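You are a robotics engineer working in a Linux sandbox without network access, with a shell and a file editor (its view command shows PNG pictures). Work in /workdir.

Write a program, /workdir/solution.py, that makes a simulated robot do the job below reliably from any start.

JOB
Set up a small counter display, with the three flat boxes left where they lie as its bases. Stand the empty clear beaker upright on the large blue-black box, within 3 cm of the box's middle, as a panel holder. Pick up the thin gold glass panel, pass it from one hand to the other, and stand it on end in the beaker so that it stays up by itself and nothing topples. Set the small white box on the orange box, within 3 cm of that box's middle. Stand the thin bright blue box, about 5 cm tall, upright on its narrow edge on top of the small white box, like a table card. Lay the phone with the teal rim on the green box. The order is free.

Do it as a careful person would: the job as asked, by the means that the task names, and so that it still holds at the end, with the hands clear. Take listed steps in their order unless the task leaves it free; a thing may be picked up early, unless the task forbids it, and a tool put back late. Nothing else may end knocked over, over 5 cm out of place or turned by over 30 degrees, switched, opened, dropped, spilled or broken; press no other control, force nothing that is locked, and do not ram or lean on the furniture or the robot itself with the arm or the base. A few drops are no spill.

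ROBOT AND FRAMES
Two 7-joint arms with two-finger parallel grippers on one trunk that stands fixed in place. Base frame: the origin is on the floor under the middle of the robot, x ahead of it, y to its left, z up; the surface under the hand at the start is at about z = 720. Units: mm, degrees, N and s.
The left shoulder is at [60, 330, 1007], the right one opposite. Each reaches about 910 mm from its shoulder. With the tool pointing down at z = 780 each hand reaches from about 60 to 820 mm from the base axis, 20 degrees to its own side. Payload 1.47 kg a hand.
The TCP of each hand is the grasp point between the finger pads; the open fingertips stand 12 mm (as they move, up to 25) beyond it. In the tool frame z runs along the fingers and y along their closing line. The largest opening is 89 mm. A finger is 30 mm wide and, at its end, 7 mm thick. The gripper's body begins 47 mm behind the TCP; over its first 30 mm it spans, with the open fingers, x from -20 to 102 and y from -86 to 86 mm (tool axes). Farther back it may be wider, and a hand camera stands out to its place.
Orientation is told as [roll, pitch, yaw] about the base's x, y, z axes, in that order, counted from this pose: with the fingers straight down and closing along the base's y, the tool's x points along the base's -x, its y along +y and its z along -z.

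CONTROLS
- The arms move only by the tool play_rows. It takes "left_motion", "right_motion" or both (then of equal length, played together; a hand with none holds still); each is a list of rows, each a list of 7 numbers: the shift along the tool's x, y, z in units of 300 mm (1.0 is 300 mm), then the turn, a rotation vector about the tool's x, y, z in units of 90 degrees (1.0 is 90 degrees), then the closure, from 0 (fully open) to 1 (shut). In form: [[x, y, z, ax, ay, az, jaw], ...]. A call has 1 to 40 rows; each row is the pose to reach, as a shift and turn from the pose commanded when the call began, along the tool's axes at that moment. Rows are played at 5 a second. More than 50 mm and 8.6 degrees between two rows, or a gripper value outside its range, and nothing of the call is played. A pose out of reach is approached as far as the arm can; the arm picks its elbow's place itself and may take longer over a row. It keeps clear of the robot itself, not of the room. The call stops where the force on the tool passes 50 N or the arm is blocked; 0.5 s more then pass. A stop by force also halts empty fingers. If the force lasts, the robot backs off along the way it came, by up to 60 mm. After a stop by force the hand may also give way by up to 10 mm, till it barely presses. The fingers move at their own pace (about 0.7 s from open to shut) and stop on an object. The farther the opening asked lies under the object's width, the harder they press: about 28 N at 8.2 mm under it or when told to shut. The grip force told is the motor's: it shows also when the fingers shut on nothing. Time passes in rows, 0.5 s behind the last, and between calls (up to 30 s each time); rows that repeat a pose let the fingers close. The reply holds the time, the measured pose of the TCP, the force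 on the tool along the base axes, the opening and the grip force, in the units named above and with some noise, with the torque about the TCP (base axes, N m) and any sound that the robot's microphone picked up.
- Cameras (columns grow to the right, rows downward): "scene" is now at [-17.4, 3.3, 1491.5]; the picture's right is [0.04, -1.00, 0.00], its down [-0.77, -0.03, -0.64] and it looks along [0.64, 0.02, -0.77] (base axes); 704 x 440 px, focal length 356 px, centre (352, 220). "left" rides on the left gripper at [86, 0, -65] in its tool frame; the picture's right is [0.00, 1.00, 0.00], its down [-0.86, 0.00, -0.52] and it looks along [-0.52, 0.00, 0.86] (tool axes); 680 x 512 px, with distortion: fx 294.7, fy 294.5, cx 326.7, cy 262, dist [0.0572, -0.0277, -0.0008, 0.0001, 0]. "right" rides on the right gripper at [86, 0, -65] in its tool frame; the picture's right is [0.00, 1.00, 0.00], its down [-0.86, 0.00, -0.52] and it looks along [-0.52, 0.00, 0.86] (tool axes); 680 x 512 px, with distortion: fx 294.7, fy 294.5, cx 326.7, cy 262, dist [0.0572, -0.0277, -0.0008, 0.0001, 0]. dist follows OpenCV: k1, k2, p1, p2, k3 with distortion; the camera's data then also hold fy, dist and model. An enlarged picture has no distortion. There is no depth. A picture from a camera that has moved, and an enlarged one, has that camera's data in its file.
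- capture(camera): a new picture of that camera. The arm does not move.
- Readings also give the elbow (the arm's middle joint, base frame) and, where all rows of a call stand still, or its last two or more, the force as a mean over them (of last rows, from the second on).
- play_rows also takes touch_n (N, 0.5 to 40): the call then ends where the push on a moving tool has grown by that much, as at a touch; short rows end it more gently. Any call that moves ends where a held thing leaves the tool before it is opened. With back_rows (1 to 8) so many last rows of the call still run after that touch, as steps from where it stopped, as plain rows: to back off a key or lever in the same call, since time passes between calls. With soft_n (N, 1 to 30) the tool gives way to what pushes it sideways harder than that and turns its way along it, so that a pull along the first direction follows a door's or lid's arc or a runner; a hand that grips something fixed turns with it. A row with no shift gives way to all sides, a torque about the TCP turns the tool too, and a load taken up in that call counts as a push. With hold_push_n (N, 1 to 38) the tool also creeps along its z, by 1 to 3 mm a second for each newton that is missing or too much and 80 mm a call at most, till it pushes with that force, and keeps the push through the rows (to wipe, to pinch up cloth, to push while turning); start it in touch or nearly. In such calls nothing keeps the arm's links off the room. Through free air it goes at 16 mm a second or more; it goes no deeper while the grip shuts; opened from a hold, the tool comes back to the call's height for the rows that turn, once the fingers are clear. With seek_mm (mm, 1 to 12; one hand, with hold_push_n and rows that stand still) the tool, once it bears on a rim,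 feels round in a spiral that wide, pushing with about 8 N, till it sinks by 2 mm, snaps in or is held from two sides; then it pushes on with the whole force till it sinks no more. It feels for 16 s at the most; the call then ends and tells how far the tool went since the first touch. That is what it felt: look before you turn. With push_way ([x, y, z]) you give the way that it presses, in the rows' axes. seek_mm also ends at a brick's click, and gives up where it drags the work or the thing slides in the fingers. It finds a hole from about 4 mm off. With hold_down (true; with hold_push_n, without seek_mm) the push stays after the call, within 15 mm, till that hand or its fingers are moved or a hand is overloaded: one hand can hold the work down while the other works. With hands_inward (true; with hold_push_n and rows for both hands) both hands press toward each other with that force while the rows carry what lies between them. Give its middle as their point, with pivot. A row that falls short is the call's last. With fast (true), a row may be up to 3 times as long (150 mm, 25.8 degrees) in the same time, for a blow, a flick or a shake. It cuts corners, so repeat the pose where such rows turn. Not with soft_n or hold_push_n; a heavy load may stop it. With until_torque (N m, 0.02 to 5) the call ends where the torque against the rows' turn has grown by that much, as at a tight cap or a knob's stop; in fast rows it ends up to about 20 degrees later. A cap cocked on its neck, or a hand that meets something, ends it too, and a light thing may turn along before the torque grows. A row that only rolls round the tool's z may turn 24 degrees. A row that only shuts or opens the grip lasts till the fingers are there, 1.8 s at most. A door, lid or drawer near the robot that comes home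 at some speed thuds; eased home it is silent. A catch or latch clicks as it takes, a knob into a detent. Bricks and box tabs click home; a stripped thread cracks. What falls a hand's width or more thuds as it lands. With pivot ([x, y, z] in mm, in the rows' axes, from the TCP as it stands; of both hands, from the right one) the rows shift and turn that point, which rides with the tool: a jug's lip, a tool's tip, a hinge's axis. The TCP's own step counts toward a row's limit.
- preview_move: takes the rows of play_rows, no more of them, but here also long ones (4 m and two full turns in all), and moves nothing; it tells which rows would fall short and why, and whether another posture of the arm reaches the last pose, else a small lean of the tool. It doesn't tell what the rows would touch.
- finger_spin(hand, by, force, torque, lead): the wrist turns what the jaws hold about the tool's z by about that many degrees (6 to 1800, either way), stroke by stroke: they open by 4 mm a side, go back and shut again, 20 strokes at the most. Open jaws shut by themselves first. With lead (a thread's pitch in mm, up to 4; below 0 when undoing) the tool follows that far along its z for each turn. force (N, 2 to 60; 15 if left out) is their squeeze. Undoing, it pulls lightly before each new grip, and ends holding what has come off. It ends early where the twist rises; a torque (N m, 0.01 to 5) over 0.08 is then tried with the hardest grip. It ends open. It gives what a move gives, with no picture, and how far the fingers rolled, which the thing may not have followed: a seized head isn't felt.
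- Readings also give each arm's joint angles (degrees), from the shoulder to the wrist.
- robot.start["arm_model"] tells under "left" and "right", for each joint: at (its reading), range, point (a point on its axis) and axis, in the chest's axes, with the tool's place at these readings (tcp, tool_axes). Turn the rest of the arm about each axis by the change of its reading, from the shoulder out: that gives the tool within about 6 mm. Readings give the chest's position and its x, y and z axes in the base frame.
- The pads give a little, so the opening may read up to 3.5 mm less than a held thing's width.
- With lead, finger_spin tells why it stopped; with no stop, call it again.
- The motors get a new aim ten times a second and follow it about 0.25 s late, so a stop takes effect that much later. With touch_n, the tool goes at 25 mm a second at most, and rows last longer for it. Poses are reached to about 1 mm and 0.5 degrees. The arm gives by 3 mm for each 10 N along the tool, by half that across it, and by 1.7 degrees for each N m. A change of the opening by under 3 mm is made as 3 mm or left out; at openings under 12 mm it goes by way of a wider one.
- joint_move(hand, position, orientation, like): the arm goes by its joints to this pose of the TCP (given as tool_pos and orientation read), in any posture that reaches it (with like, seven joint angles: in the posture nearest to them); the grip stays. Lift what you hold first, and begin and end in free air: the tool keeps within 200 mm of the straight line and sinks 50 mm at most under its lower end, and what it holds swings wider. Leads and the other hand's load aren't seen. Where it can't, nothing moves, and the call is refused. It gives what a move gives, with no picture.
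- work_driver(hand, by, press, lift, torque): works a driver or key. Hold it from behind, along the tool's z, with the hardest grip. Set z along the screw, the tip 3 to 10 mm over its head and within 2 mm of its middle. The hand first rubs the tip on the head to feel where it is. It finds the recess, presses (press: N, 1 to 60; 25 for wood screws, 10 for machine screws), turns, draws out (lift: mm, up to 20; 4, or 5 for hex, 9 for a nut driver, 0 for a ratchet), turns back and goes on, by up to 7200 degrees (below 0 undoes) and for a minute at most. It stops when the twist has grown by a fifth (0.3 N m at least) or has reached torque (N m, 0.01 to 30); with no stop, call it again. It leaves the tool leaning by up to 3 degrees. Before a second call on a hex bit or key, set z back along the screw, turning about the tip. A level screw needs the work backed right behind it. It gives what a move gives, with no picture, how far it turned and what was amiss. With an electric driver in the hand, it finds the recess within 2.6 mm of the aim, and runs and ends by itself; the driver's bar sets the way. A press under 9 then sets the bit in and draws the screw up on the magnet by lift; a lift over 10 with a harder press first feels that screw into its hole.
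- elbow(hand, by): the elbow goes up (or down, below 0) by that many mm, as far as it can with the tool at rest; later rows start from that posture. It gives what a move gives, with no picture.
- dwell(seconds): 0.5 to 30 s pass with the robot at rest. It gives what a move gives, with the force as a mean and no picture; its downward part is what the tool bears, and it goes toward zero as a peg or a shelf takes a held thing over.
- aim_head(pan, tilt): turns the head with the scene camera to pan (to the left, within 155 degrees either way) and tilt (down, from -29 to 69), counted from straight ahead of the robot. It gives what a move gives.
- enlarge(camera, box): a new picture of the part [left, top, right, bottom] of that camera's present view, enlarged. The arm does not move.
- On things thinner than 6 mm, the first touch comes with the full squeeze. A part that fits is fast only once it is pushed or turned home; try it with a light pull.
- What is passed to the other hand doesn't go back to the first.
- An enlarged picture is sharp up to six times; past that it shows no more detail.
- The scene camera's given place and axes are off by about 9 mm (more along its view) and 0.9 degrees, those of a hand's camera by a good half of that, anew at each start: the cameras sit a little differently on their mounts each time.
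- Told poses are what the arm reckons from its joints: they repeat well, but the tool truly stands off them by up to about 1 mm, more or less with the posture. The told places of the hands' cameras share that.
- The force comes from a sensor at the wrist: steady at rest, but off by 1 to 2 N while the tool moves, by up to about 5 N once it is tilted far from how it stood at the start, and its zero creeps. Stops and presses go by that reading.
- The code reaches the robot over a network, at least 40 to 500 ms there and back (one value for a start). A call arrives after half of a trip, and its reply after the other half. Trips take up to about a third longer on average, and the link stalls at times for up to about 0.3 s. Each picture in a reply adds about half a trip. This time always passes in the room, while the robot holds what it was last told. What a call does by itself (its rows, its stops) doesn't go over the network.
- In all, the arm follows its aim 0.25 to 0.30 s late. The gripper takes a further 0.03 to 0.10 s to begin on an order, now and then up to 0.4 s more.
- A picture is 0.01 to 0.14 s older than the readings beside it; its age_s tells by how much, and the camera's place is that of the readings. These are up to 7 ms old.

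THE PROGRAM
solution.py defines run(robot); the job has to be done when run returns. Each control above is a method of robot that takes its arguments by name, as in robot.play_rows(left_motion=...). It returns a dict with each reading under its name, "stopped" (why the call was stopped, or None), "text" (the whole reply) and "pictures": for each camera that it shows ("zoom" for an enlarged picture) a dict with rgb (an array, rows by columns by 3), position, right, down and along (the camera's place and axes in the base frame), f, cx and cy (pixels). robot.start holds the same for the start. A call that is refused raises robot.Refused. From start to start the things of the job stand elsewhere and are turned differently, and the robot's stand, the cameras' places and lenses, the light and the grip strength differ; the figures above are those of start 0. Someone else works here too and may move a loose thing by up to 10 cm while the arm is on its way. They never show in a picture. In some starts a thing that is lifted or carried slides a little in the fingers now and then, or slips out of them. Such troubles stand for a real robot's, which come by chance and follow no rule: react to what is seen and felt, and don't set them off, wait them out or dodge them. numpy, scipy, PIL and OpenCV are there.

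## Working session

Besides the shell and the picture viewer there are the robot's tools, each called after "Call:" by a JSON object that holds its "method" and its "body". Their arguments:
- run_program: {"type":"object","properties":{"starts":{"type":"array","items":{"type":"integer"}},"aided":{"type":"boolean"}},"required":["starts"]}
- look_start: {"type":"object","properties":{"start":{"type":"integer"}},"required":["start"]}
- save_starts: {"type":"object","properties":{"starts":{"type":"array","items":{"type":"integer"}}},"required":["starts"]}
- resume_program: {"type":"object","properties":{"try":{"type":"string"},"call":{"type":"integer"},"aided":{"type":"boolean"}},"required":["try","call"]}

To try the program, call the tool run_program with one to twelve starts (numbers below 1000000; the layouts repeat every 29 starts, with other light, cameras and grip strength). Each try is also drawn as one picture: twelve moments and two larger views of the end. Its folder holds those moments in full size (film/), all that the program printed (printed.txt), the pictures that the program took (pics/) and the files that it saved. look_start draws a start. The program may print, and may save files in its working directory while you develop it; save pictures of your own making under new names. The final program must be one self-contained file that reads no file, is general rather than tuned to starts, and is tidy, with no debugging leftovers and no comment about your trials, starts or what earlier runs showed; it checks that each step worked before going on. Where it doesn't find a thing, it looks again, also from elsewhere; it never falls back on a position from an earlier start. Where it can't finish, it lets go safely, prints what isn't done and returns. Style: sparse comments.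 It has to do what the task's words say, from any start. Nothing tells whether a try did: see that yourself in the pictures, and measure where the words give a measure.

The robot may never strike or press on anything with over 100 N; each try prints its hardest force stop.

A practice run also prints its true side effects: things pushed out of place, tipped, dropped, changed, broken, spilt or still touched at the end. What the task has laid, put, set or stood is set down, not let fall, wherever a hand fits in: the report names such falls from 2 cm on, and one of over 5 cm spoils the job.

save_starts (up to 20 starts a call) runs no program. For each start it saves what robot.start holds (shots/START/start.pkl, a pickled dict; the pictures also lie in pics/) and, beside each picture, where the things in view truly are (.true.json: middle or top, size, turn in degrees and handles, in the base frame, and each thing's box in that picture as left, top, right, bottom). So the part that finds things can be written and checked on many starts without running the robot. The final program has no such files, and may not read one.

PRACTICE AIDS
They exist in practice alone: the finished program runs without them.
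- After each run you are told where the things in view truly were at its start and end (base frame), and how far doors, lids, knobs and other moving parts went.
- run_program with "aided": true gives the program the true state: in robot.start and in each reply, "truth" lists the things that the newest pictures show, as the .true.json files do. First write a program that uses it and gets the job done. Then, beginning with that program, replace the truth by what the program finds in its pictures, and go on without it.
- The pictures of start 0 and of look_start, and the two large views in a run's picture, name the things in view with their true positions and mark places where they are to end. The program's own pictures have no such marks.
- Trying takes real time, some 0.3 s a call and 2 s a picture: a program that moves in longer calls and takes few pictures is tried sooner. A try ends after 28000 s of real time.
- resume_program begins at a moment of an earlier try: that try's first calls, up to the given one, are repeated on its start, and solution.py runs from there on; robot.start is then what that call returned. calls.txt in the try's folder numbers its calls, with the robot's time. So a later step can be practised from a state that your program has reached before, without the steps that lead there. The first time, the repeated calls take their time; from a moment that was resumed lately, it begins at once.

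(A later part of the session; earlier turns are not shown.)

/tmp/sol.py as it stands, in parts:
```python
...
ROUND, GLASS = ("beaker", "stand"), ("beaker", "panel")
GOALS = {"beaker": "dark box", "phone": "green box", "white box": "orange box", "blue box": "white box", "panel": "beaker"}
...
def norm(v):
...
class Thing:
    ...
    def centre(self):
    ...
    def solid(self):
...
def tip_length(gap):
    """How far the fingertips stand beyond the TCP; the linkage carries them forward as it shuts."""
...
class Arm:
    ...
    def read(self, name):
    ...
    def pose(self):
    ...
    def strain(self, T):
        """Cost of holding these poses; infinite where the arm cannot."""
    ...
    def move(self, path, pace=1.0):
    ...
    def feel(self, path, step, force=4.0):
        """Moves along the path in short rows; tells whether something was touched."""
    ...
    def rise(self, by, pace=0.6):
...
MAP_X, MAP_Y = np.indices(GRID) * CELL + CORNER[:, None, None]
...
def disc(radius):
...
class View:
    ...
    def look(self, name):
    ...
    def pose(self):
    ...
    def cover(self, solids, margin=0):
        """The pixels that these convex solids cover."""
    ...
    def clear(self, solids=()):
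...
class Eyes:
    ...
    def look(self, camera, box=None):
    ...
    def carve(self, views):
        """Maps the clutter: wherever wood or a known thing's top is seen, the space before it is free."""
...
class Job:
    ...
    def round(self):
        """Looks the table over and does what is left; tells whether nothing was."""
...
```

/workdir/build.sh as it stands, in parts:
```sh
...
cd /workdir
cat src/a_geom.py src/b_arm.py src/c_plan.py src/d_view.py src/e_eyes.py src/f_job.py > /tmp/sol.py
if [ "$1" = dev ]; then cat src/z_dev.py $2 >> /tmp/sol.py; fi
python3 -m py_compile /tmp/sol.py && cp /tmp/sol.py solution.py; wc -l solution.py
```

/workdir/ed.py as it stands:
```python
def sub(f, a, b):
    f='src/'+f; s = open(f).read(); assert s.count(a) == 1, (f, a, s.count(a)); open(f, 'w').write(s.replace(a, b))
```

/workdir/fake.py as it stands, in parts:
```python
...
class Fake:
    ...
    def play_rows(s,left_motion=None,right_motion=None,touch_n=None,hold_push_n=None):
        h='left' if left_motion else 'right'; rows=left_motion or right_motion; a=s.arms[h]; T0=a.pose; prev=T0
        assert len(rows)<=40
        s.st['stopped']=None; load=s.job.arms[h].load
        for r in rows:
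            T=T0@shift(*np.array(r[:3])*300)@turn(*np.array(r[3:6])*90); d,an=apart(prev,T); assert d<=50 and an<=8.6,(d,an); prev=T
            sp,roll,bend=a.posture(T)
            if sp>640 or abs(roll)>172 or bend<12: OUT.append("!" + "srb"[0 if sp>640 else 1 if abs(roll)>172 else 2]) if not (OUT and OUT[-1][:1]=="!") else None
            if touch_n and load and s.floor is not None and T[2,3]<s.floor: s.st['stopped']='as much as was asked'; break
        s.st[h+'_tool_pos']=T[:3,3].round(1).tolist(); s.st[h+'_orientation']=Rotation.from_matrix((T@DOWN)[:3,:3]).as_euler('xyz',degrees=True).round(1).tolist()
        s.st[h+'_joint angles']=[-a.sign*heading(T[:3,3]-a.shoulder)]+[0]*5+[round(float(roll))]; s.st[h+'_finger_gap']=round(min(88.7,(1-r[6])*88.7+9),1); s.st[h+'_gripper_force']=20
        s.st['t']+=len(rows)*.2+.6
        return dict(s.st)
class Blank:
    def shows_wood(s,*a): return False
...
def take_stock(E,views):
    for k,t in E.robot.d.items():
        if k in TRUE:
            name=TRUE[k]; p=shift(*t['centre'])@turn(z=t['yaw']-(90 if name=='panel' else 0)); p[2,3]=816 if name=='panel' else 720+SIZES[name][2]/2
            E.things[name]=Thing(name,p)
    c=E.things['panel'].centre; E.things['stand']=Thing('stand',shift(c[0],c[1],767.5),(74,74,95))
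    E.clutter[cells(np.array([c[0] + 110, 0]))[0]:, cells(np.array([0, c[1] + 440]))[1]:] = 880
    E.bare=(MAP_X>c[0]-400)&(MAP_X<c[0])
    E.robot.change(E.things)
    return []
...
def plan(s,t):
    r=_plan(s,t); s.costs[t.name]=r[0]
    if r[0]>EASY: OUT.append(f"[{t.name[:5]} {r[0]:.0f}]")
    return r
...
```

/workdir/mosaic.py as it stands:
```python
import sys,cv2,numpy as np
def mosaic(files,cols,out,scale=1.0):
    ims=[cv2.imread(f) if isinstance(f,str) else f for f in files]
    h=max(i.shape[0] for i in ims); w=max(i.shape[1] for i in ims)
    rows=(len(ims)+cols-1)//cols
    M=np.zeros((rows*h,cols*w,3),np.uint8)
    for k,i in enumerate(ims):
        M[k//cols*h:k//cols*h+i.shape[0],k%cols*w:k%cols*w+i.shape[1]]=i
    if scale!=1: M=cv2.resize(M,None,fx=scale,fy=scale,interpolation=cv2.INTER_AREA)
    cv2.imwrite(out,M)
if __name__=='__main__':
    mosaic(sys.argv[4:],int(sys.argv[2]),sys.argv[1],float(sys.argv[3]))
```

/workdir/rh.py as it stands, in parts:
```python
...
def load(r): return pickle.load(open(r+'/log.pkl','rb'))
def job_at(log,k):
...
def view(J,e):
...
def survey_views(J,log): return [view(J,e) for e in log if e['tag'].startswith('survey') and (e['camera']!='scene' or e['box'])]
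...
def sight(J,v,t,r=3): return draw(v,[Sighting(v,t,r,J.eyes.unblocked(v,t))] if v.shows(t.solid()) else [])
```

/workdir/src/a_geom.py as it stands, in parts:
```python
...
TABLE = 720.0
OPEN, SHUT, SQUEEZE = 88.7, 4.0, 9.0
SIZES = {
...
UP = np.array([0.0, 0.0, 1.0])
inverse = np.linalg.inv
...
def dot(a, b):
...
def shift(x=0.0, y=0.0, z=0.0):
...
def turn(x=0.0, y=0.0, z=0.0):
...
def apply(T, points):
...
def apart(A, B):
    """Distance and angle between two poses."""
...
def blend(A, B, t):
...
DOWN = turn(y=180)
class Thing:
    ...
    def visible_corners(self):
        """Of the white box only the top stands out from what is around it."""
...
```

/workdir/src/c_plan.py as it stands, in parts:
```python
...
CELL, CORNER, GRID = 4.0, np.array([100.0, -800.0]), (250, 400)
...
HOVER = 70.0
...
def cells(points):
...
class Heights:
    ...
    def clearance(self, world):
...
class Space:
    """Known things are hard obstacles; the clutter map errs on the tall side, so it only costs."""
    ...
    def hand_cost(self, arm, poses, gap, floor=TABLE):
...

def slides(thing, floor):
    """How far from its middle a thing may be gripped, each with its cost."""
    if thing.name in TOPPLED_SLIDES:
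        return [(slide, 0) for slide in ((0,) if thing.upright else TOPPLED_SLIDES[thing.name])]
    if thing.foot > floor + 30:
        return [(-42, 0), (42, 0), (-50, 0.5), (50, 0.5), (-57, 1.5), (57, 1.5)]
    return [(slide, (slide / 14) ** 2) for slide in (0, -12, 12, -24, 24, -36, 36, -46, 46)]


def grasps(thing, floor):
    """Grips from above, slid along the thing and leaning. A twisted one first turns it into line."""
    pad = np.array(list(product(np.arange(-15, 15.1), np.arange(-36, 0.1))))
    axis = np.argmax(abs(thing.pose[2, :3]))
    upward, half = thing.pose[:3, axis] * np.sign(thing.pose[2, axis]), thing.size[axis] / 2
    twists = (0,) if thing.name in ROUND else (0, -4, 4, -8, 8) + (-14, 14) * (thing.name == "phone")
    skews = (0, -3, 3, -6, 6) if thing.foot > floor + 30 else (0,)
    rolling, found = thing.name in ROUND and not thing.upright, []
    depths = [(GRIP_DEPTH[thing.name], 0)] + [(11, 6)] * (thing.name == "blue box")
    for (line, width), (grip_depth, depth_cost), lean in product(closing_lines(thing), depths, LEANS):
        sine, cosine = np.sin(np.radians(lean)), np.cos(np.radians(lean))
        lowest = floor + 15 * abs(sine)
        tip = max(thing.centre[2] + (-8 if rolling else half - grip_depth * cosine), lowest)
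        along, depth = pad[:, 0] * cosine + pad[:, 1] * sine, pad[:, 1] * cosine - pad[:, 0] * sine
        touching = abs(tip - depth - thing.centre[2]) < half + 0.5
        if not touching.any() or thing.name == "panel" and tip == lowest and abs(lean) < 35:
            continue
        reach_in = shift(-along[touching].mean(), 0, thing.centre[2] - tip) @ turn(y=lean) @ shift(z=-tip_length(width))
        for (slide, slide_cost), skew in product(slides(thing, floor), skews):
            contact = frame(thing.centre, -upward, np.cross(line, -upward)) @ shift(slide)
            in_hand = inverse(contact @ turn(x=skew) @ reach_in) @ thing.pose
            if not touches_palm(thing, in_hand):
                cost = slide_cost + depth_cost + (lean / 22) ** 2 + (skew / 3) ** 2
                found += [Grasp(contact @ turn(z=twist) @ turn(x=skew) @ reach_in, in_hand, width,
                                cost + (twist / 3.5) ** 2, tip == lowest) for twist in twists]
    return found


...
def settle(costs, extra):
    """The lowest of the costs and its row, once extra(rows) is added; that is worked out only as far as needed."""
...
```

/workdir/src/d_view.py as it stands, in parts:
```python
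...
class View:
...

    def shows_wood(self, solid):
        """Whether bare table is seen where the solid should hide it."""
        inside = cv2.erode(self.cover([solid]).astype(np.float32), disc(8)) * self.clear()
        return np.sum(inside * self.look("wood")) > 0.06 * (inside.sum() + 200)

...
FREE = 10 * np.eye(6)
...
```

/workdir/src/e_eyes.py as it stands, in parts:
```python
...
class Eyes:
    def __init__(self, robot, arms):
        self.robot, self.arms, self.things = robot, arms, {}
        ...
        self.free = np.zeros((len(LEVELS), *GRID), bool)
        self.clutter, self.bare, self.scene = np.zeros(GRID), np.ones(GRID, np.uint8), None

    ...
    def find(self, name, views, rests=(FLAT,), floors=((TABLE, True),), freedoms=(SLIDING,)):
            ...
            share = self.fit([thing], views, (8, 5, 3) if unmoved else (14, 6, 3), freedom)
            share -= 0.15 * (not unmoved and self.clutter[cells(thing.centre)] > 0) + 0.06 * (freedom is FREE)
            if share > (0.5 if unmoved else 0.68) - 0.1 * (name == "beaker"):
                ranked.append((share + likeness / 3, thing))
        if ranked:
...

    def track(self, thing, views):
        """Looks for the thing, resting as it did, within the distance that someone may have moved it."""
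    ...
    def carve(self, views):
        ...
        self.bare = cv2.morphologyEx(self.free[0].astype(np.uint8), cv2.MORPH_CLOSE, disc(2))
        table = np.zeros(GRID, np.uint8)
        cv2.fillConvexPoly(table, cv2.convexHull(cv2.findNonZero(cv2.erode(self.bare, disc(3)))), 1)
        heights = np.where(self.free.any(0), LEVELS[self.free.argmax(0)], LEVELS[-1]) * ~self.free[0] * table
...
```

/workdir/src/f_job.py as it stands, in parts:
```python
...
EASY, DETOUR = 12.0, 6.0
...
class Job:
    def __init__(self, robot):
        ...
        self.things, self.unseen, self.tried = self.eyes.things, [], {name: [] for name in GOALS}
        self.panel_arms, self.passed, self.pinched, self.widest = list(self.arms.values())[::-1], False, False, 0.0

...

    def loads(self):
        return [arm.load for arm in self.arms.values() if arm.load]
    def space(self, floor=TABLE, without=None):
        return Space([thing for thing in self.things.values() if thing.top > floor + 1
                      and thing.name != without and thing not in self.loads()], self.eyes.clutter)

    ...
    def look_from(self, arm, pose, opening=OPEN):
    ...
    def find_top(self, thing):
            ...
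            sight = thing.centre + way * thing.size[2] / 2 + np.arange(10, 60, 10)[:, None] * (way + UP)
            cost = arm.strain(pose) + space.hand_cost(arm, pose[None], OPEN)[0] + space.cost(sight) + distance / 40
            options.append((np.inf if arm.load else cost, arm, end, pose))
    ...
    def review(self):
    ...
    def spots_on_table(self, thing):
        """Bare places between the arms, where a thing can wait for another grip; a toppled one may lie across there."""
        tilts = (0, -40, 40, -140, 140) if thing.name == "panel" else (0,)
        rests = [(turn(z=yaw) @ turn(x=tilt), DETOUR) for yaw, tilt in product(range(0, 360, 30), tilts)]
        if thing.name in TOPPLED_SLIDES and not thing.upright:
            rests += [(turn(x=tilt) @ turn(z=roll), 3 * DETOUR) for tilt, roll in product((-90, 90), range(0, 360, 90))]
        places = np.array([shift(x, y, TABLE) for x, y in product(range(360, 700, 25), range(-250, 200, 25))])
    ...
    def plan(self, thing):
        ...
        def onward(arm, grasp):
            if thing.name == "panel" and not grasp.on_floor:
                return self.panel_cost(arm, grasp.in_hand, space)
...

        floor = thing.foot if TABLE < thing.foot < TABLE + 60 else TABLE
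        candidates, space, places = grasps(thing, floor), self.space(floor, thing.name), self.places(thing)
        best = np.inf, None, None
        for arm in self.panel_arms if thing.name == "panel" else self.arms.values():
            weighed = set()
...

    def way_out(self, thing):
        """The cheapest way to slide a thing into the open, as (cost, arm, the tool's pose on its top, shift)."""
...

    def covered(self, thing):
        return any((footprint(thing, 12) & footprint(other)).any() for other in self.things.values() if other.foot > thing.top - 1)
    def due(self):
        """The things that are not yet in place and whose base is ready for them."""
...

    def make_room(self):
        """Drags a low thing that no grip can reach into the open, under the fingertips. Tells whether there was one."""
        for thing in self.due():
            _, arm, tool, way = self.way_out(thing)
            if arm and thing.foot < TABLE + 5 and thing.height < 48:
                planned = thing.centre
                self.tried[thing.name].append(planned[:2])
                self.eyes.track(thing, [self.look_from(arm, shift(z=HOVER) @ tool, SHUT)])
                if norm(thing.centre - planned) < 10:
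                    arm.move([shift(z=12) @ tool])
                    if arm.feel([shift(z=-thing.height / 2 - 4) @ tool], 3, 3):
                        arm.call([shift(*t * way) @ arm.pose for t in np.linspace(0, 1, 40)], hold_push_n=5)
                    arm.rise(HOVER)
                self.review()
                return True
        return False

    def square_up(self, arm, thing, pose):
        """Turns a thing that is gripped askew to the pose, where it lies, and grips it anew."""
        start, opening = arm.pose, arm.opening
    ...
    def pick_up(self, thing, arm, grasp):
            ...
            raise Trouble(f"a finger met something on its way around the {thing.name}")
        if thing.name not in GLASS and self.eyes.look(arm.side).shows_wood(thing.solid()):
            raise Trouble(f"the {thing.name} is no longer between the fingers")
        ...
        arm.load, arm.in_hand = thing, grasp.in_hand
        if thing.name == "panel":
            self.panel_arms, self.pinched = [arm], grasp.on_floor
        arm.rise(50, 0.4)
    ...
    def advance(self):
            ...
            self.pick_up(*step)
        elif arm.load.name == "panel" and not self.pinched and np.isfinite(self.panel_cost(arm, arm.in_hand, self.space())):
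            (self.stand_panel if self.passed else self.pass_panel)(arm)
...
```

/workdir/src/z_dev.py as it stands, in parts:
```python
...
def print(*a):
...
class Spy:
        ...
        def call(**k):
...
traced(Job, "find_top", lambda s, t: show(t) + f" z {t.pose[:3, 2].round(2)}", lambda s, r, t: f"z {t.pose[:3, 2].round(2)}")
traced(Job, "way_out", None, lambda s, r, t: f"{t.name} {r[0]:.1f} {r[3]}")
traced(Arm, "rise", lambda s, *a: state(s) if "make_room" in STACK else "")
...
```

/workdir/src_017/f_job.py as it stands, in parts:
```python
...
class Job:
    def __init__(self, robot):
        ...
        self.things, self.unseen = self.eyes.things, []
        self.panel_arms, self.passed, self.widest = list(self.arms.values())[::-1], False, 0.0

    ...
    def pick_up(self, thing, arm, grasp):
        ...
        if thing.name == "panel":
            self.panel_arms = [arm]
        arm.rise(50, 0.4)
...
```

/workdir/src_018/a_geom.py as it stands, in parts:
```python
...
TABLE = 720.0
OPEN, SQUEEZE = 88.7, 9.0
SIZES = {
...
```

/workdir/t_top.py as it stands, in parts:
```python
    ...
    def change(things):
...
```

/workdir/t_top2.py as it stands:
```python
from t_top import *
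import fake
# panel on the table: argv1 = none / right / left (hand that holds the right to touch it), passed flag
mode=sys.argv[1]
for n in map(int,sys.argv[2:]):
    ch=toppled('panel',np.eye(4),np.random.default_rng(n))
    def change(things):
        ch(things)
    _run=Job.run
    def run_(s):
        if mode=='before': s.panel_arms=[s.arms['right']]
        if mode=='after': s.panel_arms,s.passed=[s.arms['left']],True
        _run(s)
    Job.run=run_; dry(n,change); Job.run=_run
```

```bash
cd /workdir; export OMP_NUM_THREADS=1 OPENBLAS_NUM_THREADS=1; grep -B4 -m1 "no longer" runs/019_start12/dbg.txt | cut -c1-170; cat > t_gone.py <<'EOF'
from rh import *
import collections
ims=[]; res=collections.defaultdict(list)
for r in sorted(glob.glob('runs/019_*')):
    log=load(r)
    for k,e in enumerate(log):
        if e['tag']=='pick_up' and e['camera']!='scene' and log[k-1]['tag']=='pick_up':
            J=job_at(log,k); v=view(J,e); P=J.arms[e['camera']].pose[:3,3]
            t=min([t for t in J.things.values() if t.name in GOALS],key=lambda t:norm(t.centre[:2]-P[:2]))
            if t.name in GLASS or P[2]>t.top+50: continue
            inside=cv2.erode(v.cover([t.solid()]).astype(np.float32),disc(8))*v.clear(); s=float((inside*v.look("wood")).sum()/(inside.sum()+200))
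            res[t.name].append(round(s,2))
            if s>0.02 and len(ims)<3: ims.append(np.vstack([cv2.resize(sight(J,v,t),None,fx=.6,fy=.6),cv2.resize(cv2.cvtColor((v.look('wood')*255).astype(np.uint8),cv2.COLOR_GRAY2BGR),None,fx=.6,fy=.6)])); print(r,k,s)
for n,l in res.items(): print(n,sorted(l))
cv2.imwrite('v/m.png',np.hstack(ims))
EOF
python3 t_gone.py
```

```text
[288]   < track True white box [752.6, 220.8, 733.0] yaw 20 tilt 0 ERR [-1.4, 0.8, 0.0] share [0.53, 0.49, 0.33, 1.0] 
[292]   < feel False left [751.6, 222.2, 747.6] [0.1, -9.9, -69.9] gap 75.9 grip 0.0 F [0.5, 0.5, 0.6] span 605 J [-1, 59, 13, 66, -2, 51, 116]  
[292]     !! left [751.6, 222.2, 747.6] [0.1, -9.9, -69.9] gap 75.9 grip 0.0 F [0.5, 0.5, 0.6] span 605 J [-1, 59, 13, 66, -2, 51, 116] 
[292]     !! right [360.4, -500.7, 1050.6] [-0.1, -0.3, 89.8] gap 88.8 grip 0.0 F [0.1, 0.2, -0.1] span 397 J [-30, -26, 0, 128, 0, 78, 60] 
[292] Setback: the white box is no longer between the fingers
runs/019_start12 45 0.09490472078323364
runs/019_start12 51 0.10638056695461273
runs/019_start12 57 0.08665678650140762
white box [0.0, 0.0, 0.0, 0.0, 0.0, 0.0, 0.0, 0.0, 0.0, 0.0, 0.0, 0.0, 0.09, 0.09, 0.09, 0.09, 0.09, 0.1, 0.11, 0.11]
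blue box [0.0, 0.0, 0.0, 0.0, 0.0, 0.0, 0.0, 0.0, 0.0, 0.0, 0.0, 0.0, 0.0, 0.0, 0.0, 0.0, 0.0, 0.0, 0.0, 0.0, 0.0]
phone [0.0, 0.0, 0.0, 0.0, 0.0, 0.0, 0.0, 0.0, 0.0, 0.0, 0.0, 0.0, 0.0, 0.0, 0.0, 0.01]
```

View /workdir/v/m.png

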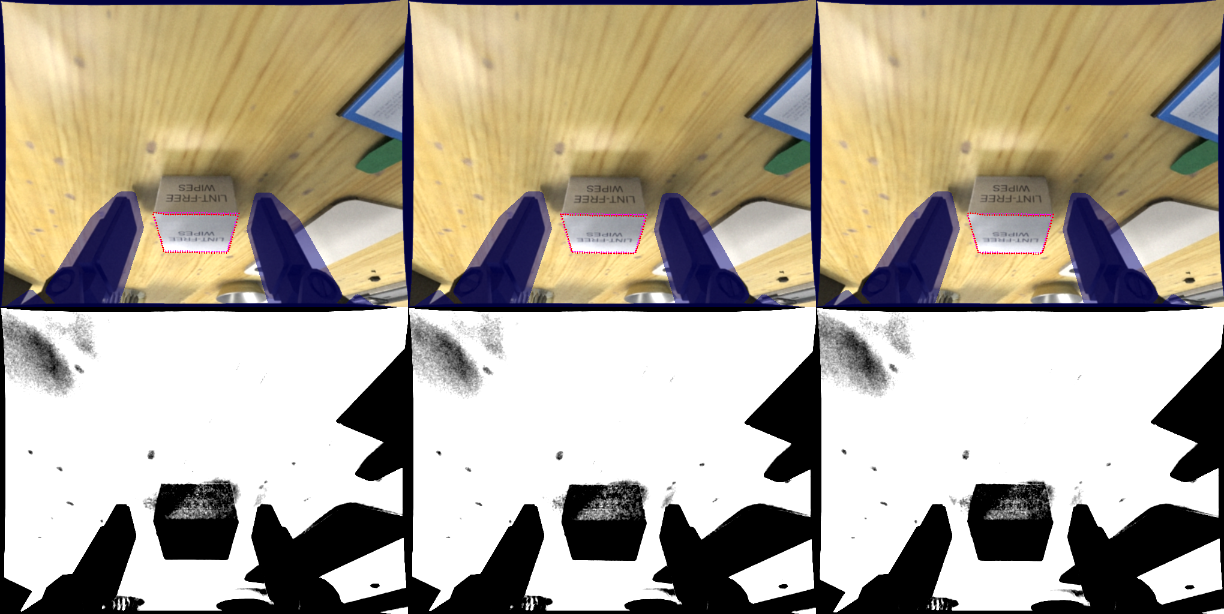

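```bash
cd /workdir; for r in 019_start0 019_start11 019_start9; do echo == $r; awk '/way_out/{f=1} f' runs/$r/dbg.txt | grep -E "way_out|> rise|truth (panel|phone|white)|< feel True" | cut -c1-135 | head -13; done; echo; awk '/< seek True blue/{f=1} f' runs/019_start5/dbg.txt | grep -E "find_top|plan blue|pick_up.*blue|truth blue|Setback" | cut -c1-135 | head -24;  grep -E "find_top|truth blue" runs/019_start8/dbg.txt | cut -c1-135; grep -E "truth phone|seek" runs/019_start13/dbg.txt | cut -c1-135
```

```text
== 019_start0
[276]   < way_out panel 1.5 [-22.5        -38.97114317   0.        ] 
[294]   < feel True left [550.9, -115.0, 746.2] [0.2, 0.0, 30.3] gap 3.7 grip 0.1 F [0.2, 0.0, 0.1] span 587 J [28, 56, 22, 73, -22, 55
[302]   > rise (call 143 pic 41) left [530.3, -153.3, 745.7] [-0.1, 0.1, 30.5] gap 0.0 grip 21.6 F [0.8, 1.8, 5.7] span 598 J [32, 59, 
[316]       truth panel ([527.0, -153.0, 721.0], -148.0, 0) [720.0, 722.0]
[316]   < way_out panel 1.5 [34.47199994 28.92544244  0.        ] 
[331]   < feel True left [528.5, -152.6, 746.3] [0.2, -0.2, 30.1] gap 3.7 grip 0.1 F [0.0, 0.1, 0.0] span 597 J [32, 58, 22, 68, -22, 5
[340]   > rise (call 158 pic 46) left [562.3, -124.5, 746.1] [0.0, 0.2, 30.0] gap 0.0 grip 22.5 F [-1.0, -0.9, 4.4] span 602 J [29, 60,
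[354]       truth panel ([559.0, -125.0, 721.0], -148.0, 0) [720.0, 722.0]
[354]   < way_out panel 1.5 [-34.47199994 -28.92544244   0.        ] 
[369]   < feel True left [560.5, -124.4, 746.2] [-0.1, -0.1, 30.0] gap 3.1 grip 0.1 F [-0.1, 0.1, 0.0] span 600 J [29, 59, 22, 67, -22,
[377]   > rise (call 173 pic 51) left [528.2, -152.0, 745.5] [-0.3, 0.0, 30.2] gap 0.0 grip 22.1 F [1.1, 1.0, 4.7] span 595 J [32, 58, 
[391]       truth panel ([527.0, -153.0, 721.0], -148.0, 0) [720.0, 722.0]
[391]   < way_out panel 1.5 [34.47199994 28.92544244  0.        ] 
== 019_start11
[317]   < way_out phone 4.6 [42.28616794 15.39090645  0.        ] 
[335]   < feel True right [488.9, -232.0, 770.0] [-0.3, -0.2, 149.9] gap 3.2 grip 0.0 F [-0.2, 0.1, 1.8] span 364 J [-4, 16, 16, 135, -
[344]   > rise (call 164 pic 46) right [530.2, -216.5, 752.1] [0.0, 0.0, 150.2] gap 0.0 grip 22.6 F [-1.4, -0.8, 5.9] span 408 J [-1, 2
[351]       truth phone ([518.0, -218.0, 724.0], -125.0, 0) [720.0, 728.0]
[417]   < feel True right [548.5, -238.5, 734.6] [-0.2, -9.9, 145.0] gap 88.7 grip 0.8 F [0.1, -0.2, 1.2] span 452 J [-18, 35, 28, 115,
[424]       truth phone ([446.0, -283.0, 786.0], -132.0, 0) [781.0, 790.0]
[429]    < feel True right [474.3, -307.1, 762.9] [0.0, -10.0, 138.0] gap 71.3 grip 27.6 F [0.4, -0.5, -0.9] span 371 J [-28, 18, 28, 1
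[433]       truth phone ([447.0, -283.0, 746.0], -132.0, 0) [742.0, 750.0]
== 019_start9

[278]   > find_top (call 125 pic 37) blue box [533.0, -101.6, 743.9] yaw 59 tilt 42 ERR [0.0, -0.6, -0.1] z [0.35 0.57 0.74]
[294]   < find_top z [-0.35 -0.57 -0.74] 
[294]  < plan blue box cost 34.2 right 
[384]  < plan blue box cost 35.1 right 
[384]  > pick_up (call 164 pic 46) blue box right own 5.7 lean 5
[419]       truth blue box ([634.0, -173.0, 767.0], 5.0, 90) [757.0, 776.0]
[428]       truth blue box ([635.0, -174.0, 727.0], 1.0, 90) [720.0, 735.0]
[428]  < plan blue box cost 25.7 right cpu 1.8
[428]  > pick_up (call 182 pic 50) blue box right own 0.0 lean 0
[461]       truth blue box ([485.0, 150.0, 760.0], -107.0, 89) [752.0, 768.0]
[471]       truth blue box ([486.0, 150.0, 727.0], 180.0, 90) [720.0, 735.0]
[471]  < plan blue box cost 29.2 left cpu 2.1
[471]  > pick_up (call 200 pic 54) blue box left own 0.2 lean 10
[514]       truth blue box ([460.0, -204.0, 766.0], -83.0, 90) [759.0, 774.0]
[524]       truth blue box ([461.0, -205.0, 727.0], -90.0, 90) [720.0, 735.0]
[524]  < plan blue box cost 31.4 left cpu 2.6
[524]  > pick_up (call 221 pic 58) blue box left own 0.0 lean 0
[552]       truth blue box ([610.0, 105.0, 766.0], -88.0, 90) [758.0, 773.0]
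[562]       truth blue box ([610.0, 105.0, 727.0], -180.0, 90) [720.0, 735.0]
[562]  < plan blue box cost 35.5 left 
[562]  > pick_up (call 238 pic 62) blue box left own 0.0 lean 0
[591]       truth blue box ([435.0, -178.0, 765.0], 36.0, 90) [758.0, 773.0]
[600]       truth blue box ([435.0, -180.0, 727.0], 90.0, 90) [720.0, 735.0]
[600]  < plan blue box cost 39.7 left cpu 2.4
[187]       truth blue box ([470.0, -110.0, 727.0], -117.0, 90) [720.0, 735.0]
[252]   > find_top (call 110 pic 33) blue box [470.6, -110.5, 727.5] yaw 32 tilt 90 ERR [0.6, -0.5, 0.5] z [0.85 0.53 0.  ]
[263]   < find_top z [-0.85 -0.53 -0.  ] 
[288]       truth blue box ([464.0, 308.0, 832.0], -41.0, 1) [807.0, 857.0]
[297]       truth blue box ([466.0, 308.0, 796.0], -41.0, 0) [771.0, 821.0]
[129]       truth phone ([437.0, -138.0, 739.0], 20.0, 12) [720.0, 758.0]
[133]       truth phone ([437.0, -137.0, 739.0], 20.0, 11) [720.0, 757.0]
[186]   < seek False phone cpu 2.0
[236]   < seek False phone cpu 2.0
[412]   < seek False phone cpu 2.2
[462]   < seek True phone [435.5, -139.3, 736.9] yaw 20 tilt 10 ERR [-1.5, -2.3, -2.1] cpu 2.4
[488]       truth phone ([472.0, -225.0, 783.0], -160.0, 1) [778.0, 789.0]
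[496]       truth phone ([471.0, -226.0, 746.0], -159.0, 0) [742.0, 750.0]
```

```bash
cd /workdir; export OMP_NUM_THREADS=1 OPENBLAS_NUM_THREADS=1; cat > t_edge.py <<'EOF'
from rh import *
out=[]
for r in sorted(glob.glob('runs/01[69]_*')):
    log=load(r); k0=max(k for k,e in enumerate(log) if e['tag'].startswith('survey'))+1
    J=job_at(log,k0); J.eyes.carve(survey_views(J,log)); b=J.eyes.bare
    cols=b[:,abs(MAP_Y[0])<350]; first=MAP_X[cols.argmax(0),0]
    px=round(J.things['stand'].centre[0],-1)
    out.append(f"{r[5:].replace('start','')}: {np.percentile(first,[5,25,50,75])-px}")
print('\n'.join(out))
v=view(J,log[0]); 
EOF
python3 t_edge.py; python3 - <<'EOF'
import json,glob
for f in glob.glob('/workdir/shots/13/pics/*scene*.true.json'):
    d=json.load(open(f)); print(d.keys()); print([t for t in d['things'] if t['name']=='gold glass back'])
EOF
```

```text
016_10: [-396. -388. -388. -384.]
016_116: [-390. -386. -386. -386.]
016_119: [-386. -378. -374. -374.]
016_122: [-392. -388. -388. -388.]
016_124: [-412. -392. -392. -388.]
016_138: [-386. -386. -386. -386.]
016_139: [-382. -378. -378. -376.]
016_140: [-402. -390. -386. -386.]
016_141: [-394. -386. -386. -386.]
016_142: [-392. -388. -388. -384.]
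016_143: [-388. -388. -388. -384.]
016_144: [-386. -386. -386. -386.]
019_0: [-386. -386. -386. -382.]
019_11: [-386. -386. -386. -386.]
019_12: [-386. -386. -386. -386.]
019_13: [-396. -392. -388. -388.]
019_15: [-392. -388. -388. -388.]
019_19: [-392. -388. -388. -384.]
019_2: [-400. -388. -388. -388.]
019_22: [-386. -386. -386. -386.]
019_23: [-378. -378. -378. -370.]
019_5: [-388. -388. -388. -388.]
019_8: [-408. -392. -388. -388.]
019_9: [-392. -388. -388. -388.]
dict_keys(['time_s', 'things'])
[{'name': 'gold glass back', 'centre': [780.0, 0.0, 816.0], 'size': [149.0, 71.0, 2.0], 'yaw': 90.0, 'tilt': 0, 'foot_top_z': [815.0, 817.0], 'box': [299, 177, 327, 193]}]
```

View /workdir/runs/019_start23/film.png

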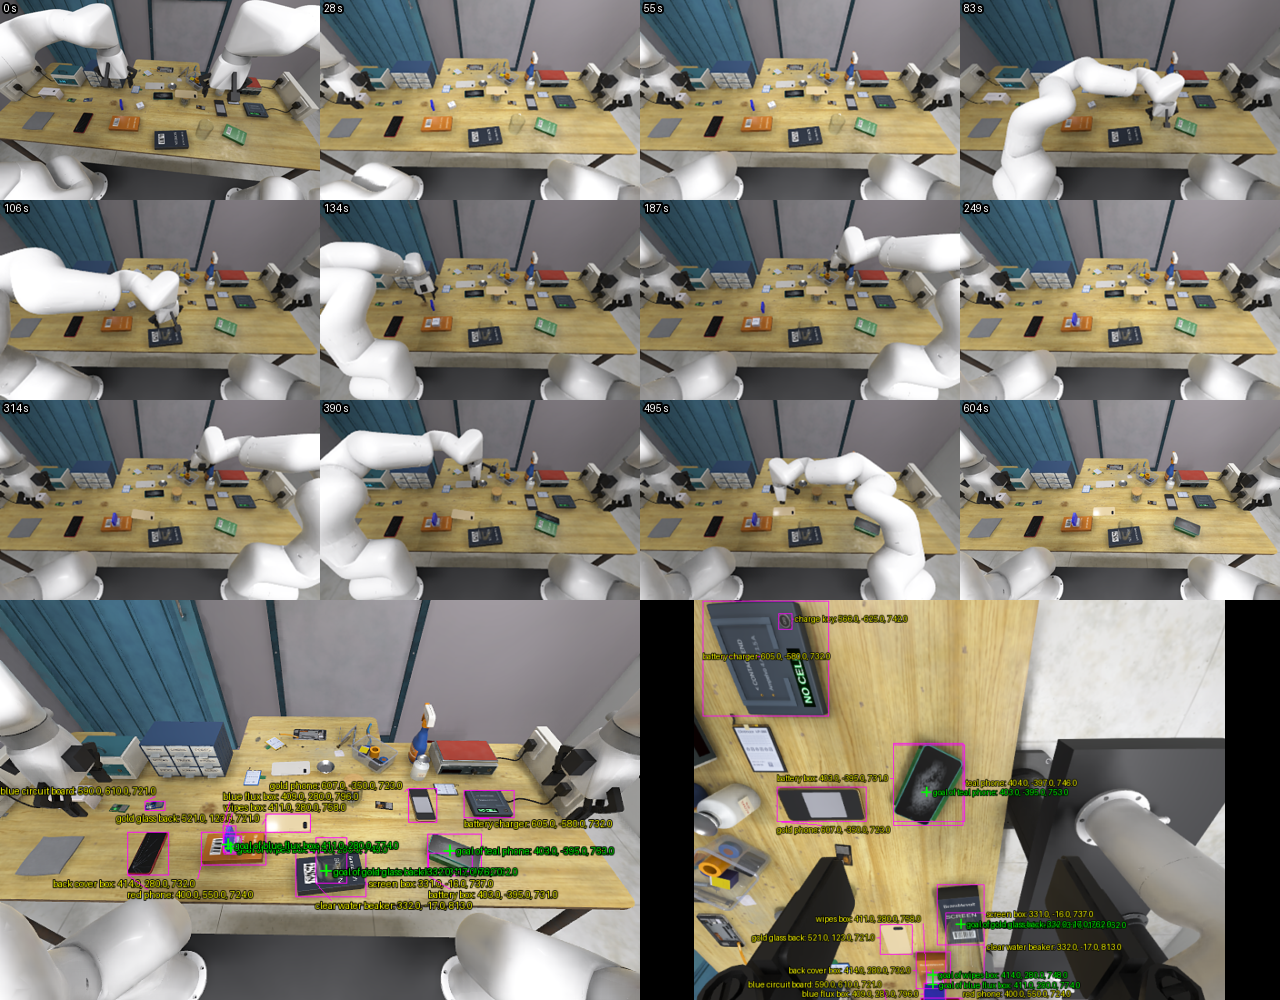

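```bash
cd /workdir; export OMP_NUM_THREADS=1 OPENBLAS_NUM_THREADS=1; python3 - <<'EOF'
from ed import sub
s=open('src/f_job.py').read()
a=s.index('    def way_out'); b=s.index('    def covered')
s=s[:a]+'''    def drags(self, thing, goals, gap):
        """The ways to drag a thing to the goals under the fingertips, as (cost, arm, tool poses, goal), cheapest first."""
        space, ways = self.space(TABLE, thing.name), []
        spot = shift(*thing.centre[:2], thing.top + tip_length(gap))
        holds = np.array([inverse(thing.pose) @ spot @ turn(z=yaw) @ DOWN for yaw in range(0, 360, 30)])
        for goal in goals:
            path = np.array([blend(thing.pose, goal, t) for t in np.linspace(0, 1, 40)])
            swept, tools = apply(path, thing.skin), path @ holds[:, None]
            clearances = space.known.clearance(swept)
            bare = self.eyes.bare[cells(swept)] | (swept[..., 0] < self.eyes.edge + 12) & (thing.name == "panel")
            if clearances.min() > min(clearances[0], 6) - 2 and bare.all():
                for arm in self.arms_for(thing):
                    cost, row = settle(arm.strain(tools).max(1) + arm.strain(shift(z=HOVER) @ tools[:, 0]), lambda rows: [
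                        space.hand_cost(arm, poses[::3], gap, TABLE - 5).max() for poses in tools[rows]])
                    cost += 3 * space.cost(swept[-1] * [1, 1, 0] + TABLE * UP) + np.dot(apart(thing.pose, goal), (0.03, 0.02))
                    ways += [(cost, arm, tools[row], goal)] if np.isfinite(cost) else []
        return sorted(ways, key=lambda way: way[0])

    def way_out(self, thing):
        """The arm, gap and tool poses that drag a thing into the open, or the flat panel's end over the table's edge."""
        if thing.name == "panel" and thing.height < 10:
            edge = shift(self.eyes.edge + 20, 0, thing.centre[2])
            goals = [shift(y=y) @ edge @ turn(z=yaw) for y, yaw in product(range(-400, 401, 25), (90, -90))]
            for _, arm, tools, goal in self.drags(thing, goals, 44)[:12]:
                if self.plan(Thing("panel", goal))[1]:
                    return arm, 44, tools
        goals = [shift(*far * turn(z=yaw)[:3, 0]) @ thing.pose for yaw, far in product(range(0, 360, 20), (45, 70, 95, 120))]
        return next(((arm, 14, tools) for _, arm, tools, _ in self.drags(thing, goals, 14)), None)

'''+s[b:]
a=s.index('    def make_room'); b=s.index('    def square_up')
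s=s[:a]+'''    def make_room(self):
        """Drags a low thing that no grip can reach to where one can. Tells whether there was one."""
        for thing in self.due():
            way = thing.foot < TABLE + 5 and thing.height < 48 and self.way_out(thing)
            if way:
                (arm, gap, tools), planned = way, thing.centre
                self.tried[thing.name].append(planned[:2])
                self.eyes.track(thing, [self.look_from(arm, shift(z=HOVER) @ tools[0], gap)])
                if norm(thing.centre - planned) < 8:
                    arm.move([shift(z=12) @ tools[0]])
                    if arm.feel([shift(z=-thing.height / 2 - 5) @ tools[0]], 3, 3):
                        arm.call(shift(z=arm.pose[2, 3] - tools[0, 2, 3]) @ tools, hold_push_n=7)
                        thing.pose = tools[-1] @ inverse(tools[0]) @ thing.pose
                    arm.rise(HOVER)
                self.review()
                return True
        return False

'''+s[b:]
open('src/f_job.py','w').write(s)
sub('a_geom.py','OPEN, SHUT, SQUEEZE = 88.7, 4.0, 9.0','OPEN, SQUEEZE = 88.7, 9.0')
sub('f_job.py','self.panel_arms, self.passed, self.pinched, self.widest = list(self.arms.values())[::-1], False, False, 0.0','self.panel_arms, self.passed, self.widest = list(self.arms.values())[::-1], False, 0.0')
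sub('f_job.py','self.panel_arms, self.pinched = [arm], grasp.on_floor','self.panel_arms = [arm]')
sub('f_job.py',' and not self.pinched and ',' and ')
sub('f_job.py','if thing.name == "panel" and not grasp.on_floor:','if thing.name == "panel":')
sub('f_job.py','for arm in self.panel_arms if thing.name == "panel" else self.arms.values():','for arm in self.arms_for(thing):')
sub('f_job.py','''    def loads(self):''','''    def arms_for(self, thing):
        return self.panel_arms if thing.name == "panel" else self.arms.values()

    def loads(self):''')
sub('f_job.py','''        return Space([thing for thing in self.things.values() if thing.top > floor + 1
''','''        table = Thing("table", shift(self.eyes.edge + 100, 0, TABLE), (200, 1200, 0))
        return Space([thing for thing in (*self.things.values(), table) if thing.top > floor + 1
''')
sub('f_job.py','''        floor = thing.foot if TABLE < thing.foot < TABLE + 60 else TABLE
''','''        floor = TABLE - 40 if thing.name == "panel" else thing.foot if TABLE < thing.foot < TABLE + 60 else TABLE
''')
sub('f_job.py','''(200, 1200, 0))''','''(200, 1200, 0))''')
sub('c_plan.py',''' or thing.name == "panel" and tip == lowest and abs(lean) < 35:''',':')
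sub('c_plan.py','''def slides(thing, floor):''','def slides(thing):')
sub('c_plan.py','''    if thing.foot > floor + 30:
        return''','''    if thing.name == "panel":
        return''')
sub('c_plan.py','if thing.foot > floor + 30 else (0,)','if thing.name == "panel" else (0,)')
sub('c_plan.py','slides(thing, floor), skews','slides(thing), skews')
sub('e_eyes.py','self.clutter, self.bare, self.scene = np.zeros(GRID), np.ones(GRID, np.uint8), None','self.clutter, self.bare, self.edge, self.scene = np.zeros(GRID), np.ones(GRID, np.uint8), CORNER[0], None')
sub('e_eyes.py','''        table = np.zeros(GRID, np.uint8)
''','''        self.edge = np.percentile(MAP_X[self.bare[:, abs(MAP_Y[0]) < 350].argmax(0), 0], 70) + CELL
        table = np.zeros(GRID, np.uint8)
''')
# white box: top face only; a doubt that keeps coming back is dropped
sub('f_job.py','''        if thing.name not in GLASS and self.eyes.look(arm.side).shows_wood(thing.solid()):''','''        if thing.name not in GLASS and len(self.tried[thing.name]) < 3 and self.eyes.look(arm.side).shows_wood(thing):''')
sub('d_view.py','''    def shows_wood(self, solid):
        """Whether bare table is seen where the solid should hide it."""
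        inside = cv2.erode(self.cover([solid]).astype(np.float32), disc(8)) * self.clear()''','''    def shows_wood(self, thing):
        """Whether bare table is seen where the thing should hide it."""
        inside = cv2.erode(self.cover([apply(thing.pose, thing.visible_corners())]).astype(np.float32), disc(8)) * self.clear()''')
sub('f_job.py','space.cost(sight) + distance / 40','space.cost(sight) + distance / 40 - 30 * way[2]')
sub('f_job.py','3 * DETOUR) for tilt, roll','10 * DETOUR) for tilt, roll')
sub('e_eyes.py',''' + 0.06 * (freedom is FREE)
''','''
''')
sub('e_eyes.py','ranked.append((share + likeness / 3, thing))','ranked.append((share + likeness / 3 - 0.06 * (freedom is FREE), thing))')
s=open('fake.py').read()
s=s.replace("    E.robot.change(E.things)","    E.edge=c[0]-380; E.bare=(MAP_X>c[0]-384)&(MAP_X<c[0])\n    E.robot.change(E.things)")
open('fake.py','w').write(s)
s=open('src/z_dev.py').read()
s=s.replace('f"{t.name} {r[0]:.1f} {r[3]}"','f"{t.name} {r and (r[0].side, r[1], (r[2][-1] @ inverse(r[2][0]) @ t.pose)[:3, 3].round(), apart(r[2][0], r[2][-1]))}"')
open('src/z_dev.py','w').write(s)
EOF
cat t_top.py
```

```text
from fake import *
import fake
cv2.setNumThreads(1)
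def toppled(name,rest,rng,spot=None):
    def change(things):
        t=things[name]; goal=things[GOALS[name] if name!='blue box' else 'orange box'] if name!='panel' else things['dark box']; others=[o for o in things.values() if o is not t]
        for _ in range(200):
            xy=t.centre[:2]+rng.uniform(0,.8)*(goal.centre[:2]-t.centre[:2])+rng.normal(0,30,2)
            n=Thing(name,turn(z=rng.uniform(0,360))@rest); n.pose=shift(*xy,TABLE+n.height/2)@n.pose
            if not any((footprint(n,4)&footprint(o)).any() for o in others): break
        t.pose=n.pose; print('  at',xy.round(),end=' ')
    return change
if __name__=='__main__':
    name,rest=sys.argv[1],eval(sys.argv[2])
    for n in map(int,sys.argv[3:]): dry(n,toppled(name,rest,np.random.default_rng(n)))
```

```bash
cd /workdir; export OMP_NUM_THREADS=1 OPENBLAS_NUM_THREADS=1; python3 - <<'EOF'
from ed import sub
sub('f_job.py','shift(self.eyes.edge + 100, 0, TABLE), (200, 1200, 0))','shift(self.eyes.edge + 400, 0, TABLE), (800, 1600, 0))')
s=open('fake.py').read()
s=s.replace("        s.st[h+'_tool_pos']=T","        if touch_n==3: s.st['stopped']='as much as was asked'; T=shift(z=5)@T\n        if hold_push_n: OUT.append(f'| drag {h[0]} {T0[:2,3].round()}>{T[:2,3].round()}')\n        s.st[h+'_tool_pos']=T")
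s=s.replace("    if r[0]>EASY: OUT","    if r[0]>EASY and t is s.things[t.name]: OUT")
open('fake.py','w').write(s)
EOF
(timeout 570 python3 t_top2.py before $(seq 0 2 28) > o1.txt 2>&1 & timeout 570 python3 t_top2.py after $(seq 1 2 28) > o2.txt 2>&1; wait); cat o1.txt o2.txt | sed -E 's/\| (beake|white|blue |phone) [lr] [0-9.]+ \([0-9.]+\) +//g; s/\[phone [0-9inf]+\] //g; s/(\[panel inf\] )+/[inf] /g' | cut -c1-200
```

```text
  at [621. -43.] Not done: the panel is not in its place at the beaker.
0 [inf] | drag r [621. -43.]>[613. -87.] [inf] | drag r [613. -87.]>[ 605. -131.] [inf] | drag r [ 605. -131.]>[ 640. -160.] [inf] | drag r [ 640. -160.]>[ 605. -131.] [inf] | drag r [ 605. -131.]>[ 6
  at [661.  13.] 2 [inf] | drag r [661.  13.]>[649. -56.] [inf] | drag r [649. -56.]>[ 420. -150.] | panel r 4.5 (0.7)  t 270 cpu 7
  at [595. -48.] Not done: the panel is not in its place at the beaker.
4 [inf] | drag r [595. -48.]>[603. -92.] [inf] | drag r [603. -92.]>[ 611. -137.] [inf] | drag r [ 611. -137.]>[ 645. -166.] [inf] | drag r [ 645. -166.]>[ 611. -137.] [inf] | drag r [ 611. -137.]>[ 6
  at [728. -68.] Not done: the panel is not in its place at the beaker.
6 [inf] t 160 cpu 4
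  at [646. -70.] 8 [inf] | drag r [646. -70.]>[ 420. -125.] | panel r 4.4 (0.7)  t 252 cpu 7
  at [ 627. -161.] Not done: the panel is not in its place at the beaker.
10 [inf] | drag r [ 626. -161.]>[ 669. -176.] [inf] | drag r [ 669. -176.]>[ 634. -205.] [inf] | drag r [ 634. -205.]>[ 669. -234.] [inf] | drag r [ 669. -234.]>[ 627. -219.] [inf] | drag r [ 626. -21
  at [631.  24.] Not done: the panel is not in its place at the beaker.
12 [inf] | drag r [631.  24.]>[639.  68.] [inf] | drag r [639.  68.]>[616. 107.] [inf] t 220 cpu 8
  at [508.  26.] 14 [inf] | drag r [508.  26.]>[370. -25.] | panel r 5.4 (1.7)  t 265 cpu 7
  at [622.  68.] 16 [inf] | drag r [622.  68.]>[645.  29.] [inf] | drag r [645.  29.]>[637. -15.] [inf] | drag r [637. -15.]>[629. -59.] [inf] | drag r [629. -60.]>[ 420. -200.] | panel r 4.6 (0.7)  t
  at [597. -53.] Not done: the panel is not in its place at the beaker.
18 -> [510, -150, 724] [inf] | drag r [597. -53.]>[605.  -8.] [inf] | drag r [605.  -8.]>[640.  21.] [inf] | drag r [640.  21.]>[605.  -8.] [inf] | drag r [605.  -8.]>[640.  21.] [inf] | drag r [640. 
  at [684. -54.] 20 [inf] | drag r [684. -54.]>[662. -93.] [inf] | drag r [662. -93.]>[ 420. -150.] | panel r 4.5 (0.7)  t 280 cpu 8
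  at [727. -41.] Not done: the panel is not in its place at the beaker.
22 [inf] t 164 cpu 5
  at [584.  21.] Not done: the panel is not in its place at the beaker.
24 [inf] | drag r [584.  21.]>[561. -18.] [inf] | drag r [561. -18.]>[584.  21.] [inf] | drag r [584.  21.]>[561. -18.] [inf] | drag r [561. -18.]>[584.  21.] [inf] | drag r [584.  21.]>[561. -18.] [i
  at [641.  -8.] 26 [inf] | drag r [641.  -8.]>[ 420. -200.] | panel r 4.6 (0.7)  t 245 cpu 7
  at [ 643. -121.] Not done: the panel is not in its place at the beaker.
28 [inf] t 170 cpu 5
  at [578.  11.] 1 [inf] | drag l [578.  11.]>[570. -33.] [inf] | drag l [570. -33.]>[ 370. -175.] | panel l 5.3 (4.5)  t 263 cpu 7
  at [545.   3.] 3 [inf] | drag l [545.   3.]>[ 270. -150.] | panel l 5.5 (4.5)  t 225 cpu 7
  at [671. -29.] Not done: the panel is not in its place at the beaker.
5 [inf] t 166 cpu 5
  at [690.   1.] Not done: the panel is not in its place at the beaker.
7 [inf] t 172 cpu 5
  at [678. -90.] Not done: the panel is not in its place at the beaker.
9 [inf] t 167 cpu 5
  at [579.  33.] 11 [inf] | drag l [579.  33.]>[571. -12.] [inf] | drag l [571. -12.]>[ 370. -125.] | panel l 5.8 (4.5)  t 236 cpu 7
  at [693.  44.] 13 [inf] | drag l [693.  44.]>[645. -38.] [inf] | drag l [645. -38.]>[420. -75.] | panel l 6.7 (4.5)  t 237 cpu 7
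  at [656. -46.] Not done: the panel is not in its place at the beaker.
15 [inf] | drag l [656. -46.]>[663.  -2.] [inf] | drag l [663.  -2.]>[671.  42.] [inf] | drag l [671.  42.]>[694.  81.] [inf] | drag l [694.  81.]>[659. 110.] [inf] | drag l [659. 110.]>[701. 126.] [i
  at [688. -76.] Not done: the panel is not in its place at the beaker.
17 [inf] t 157 cpu 5
  at [ 730. -127.] Not done: the panel is not in its place at the beaker.
19 [inf] t 175 cpu 5
  at [526. -61.] 21 [inf] | drag l [526. -61.]>[568. -76.] [inf] | drag l [568. -76.]>[ 320. -175.] | panel l 5.2 (4.5)  t 250 cpu 8
  at [471. -55.] 23 [inf] | drag l [470. -55.]>[493. -94.] [inf] | drag l [493. -94.]>[ 501. -138.] [inf] | drag l [ 501. -138.]>[ 270. -300.] | panel l 5.2 (4.5)  t 295 cpu 10
  at [496.   0.] 25 [inf] | drag l [496.   0.]>[370. -75.] | panel l 6.5 (4.5)  t 228 cpu 6
  at [ 640. -111.] Not done: the panel is not in its place at the beaker.
27 [inf] t 163 cpu 5
```

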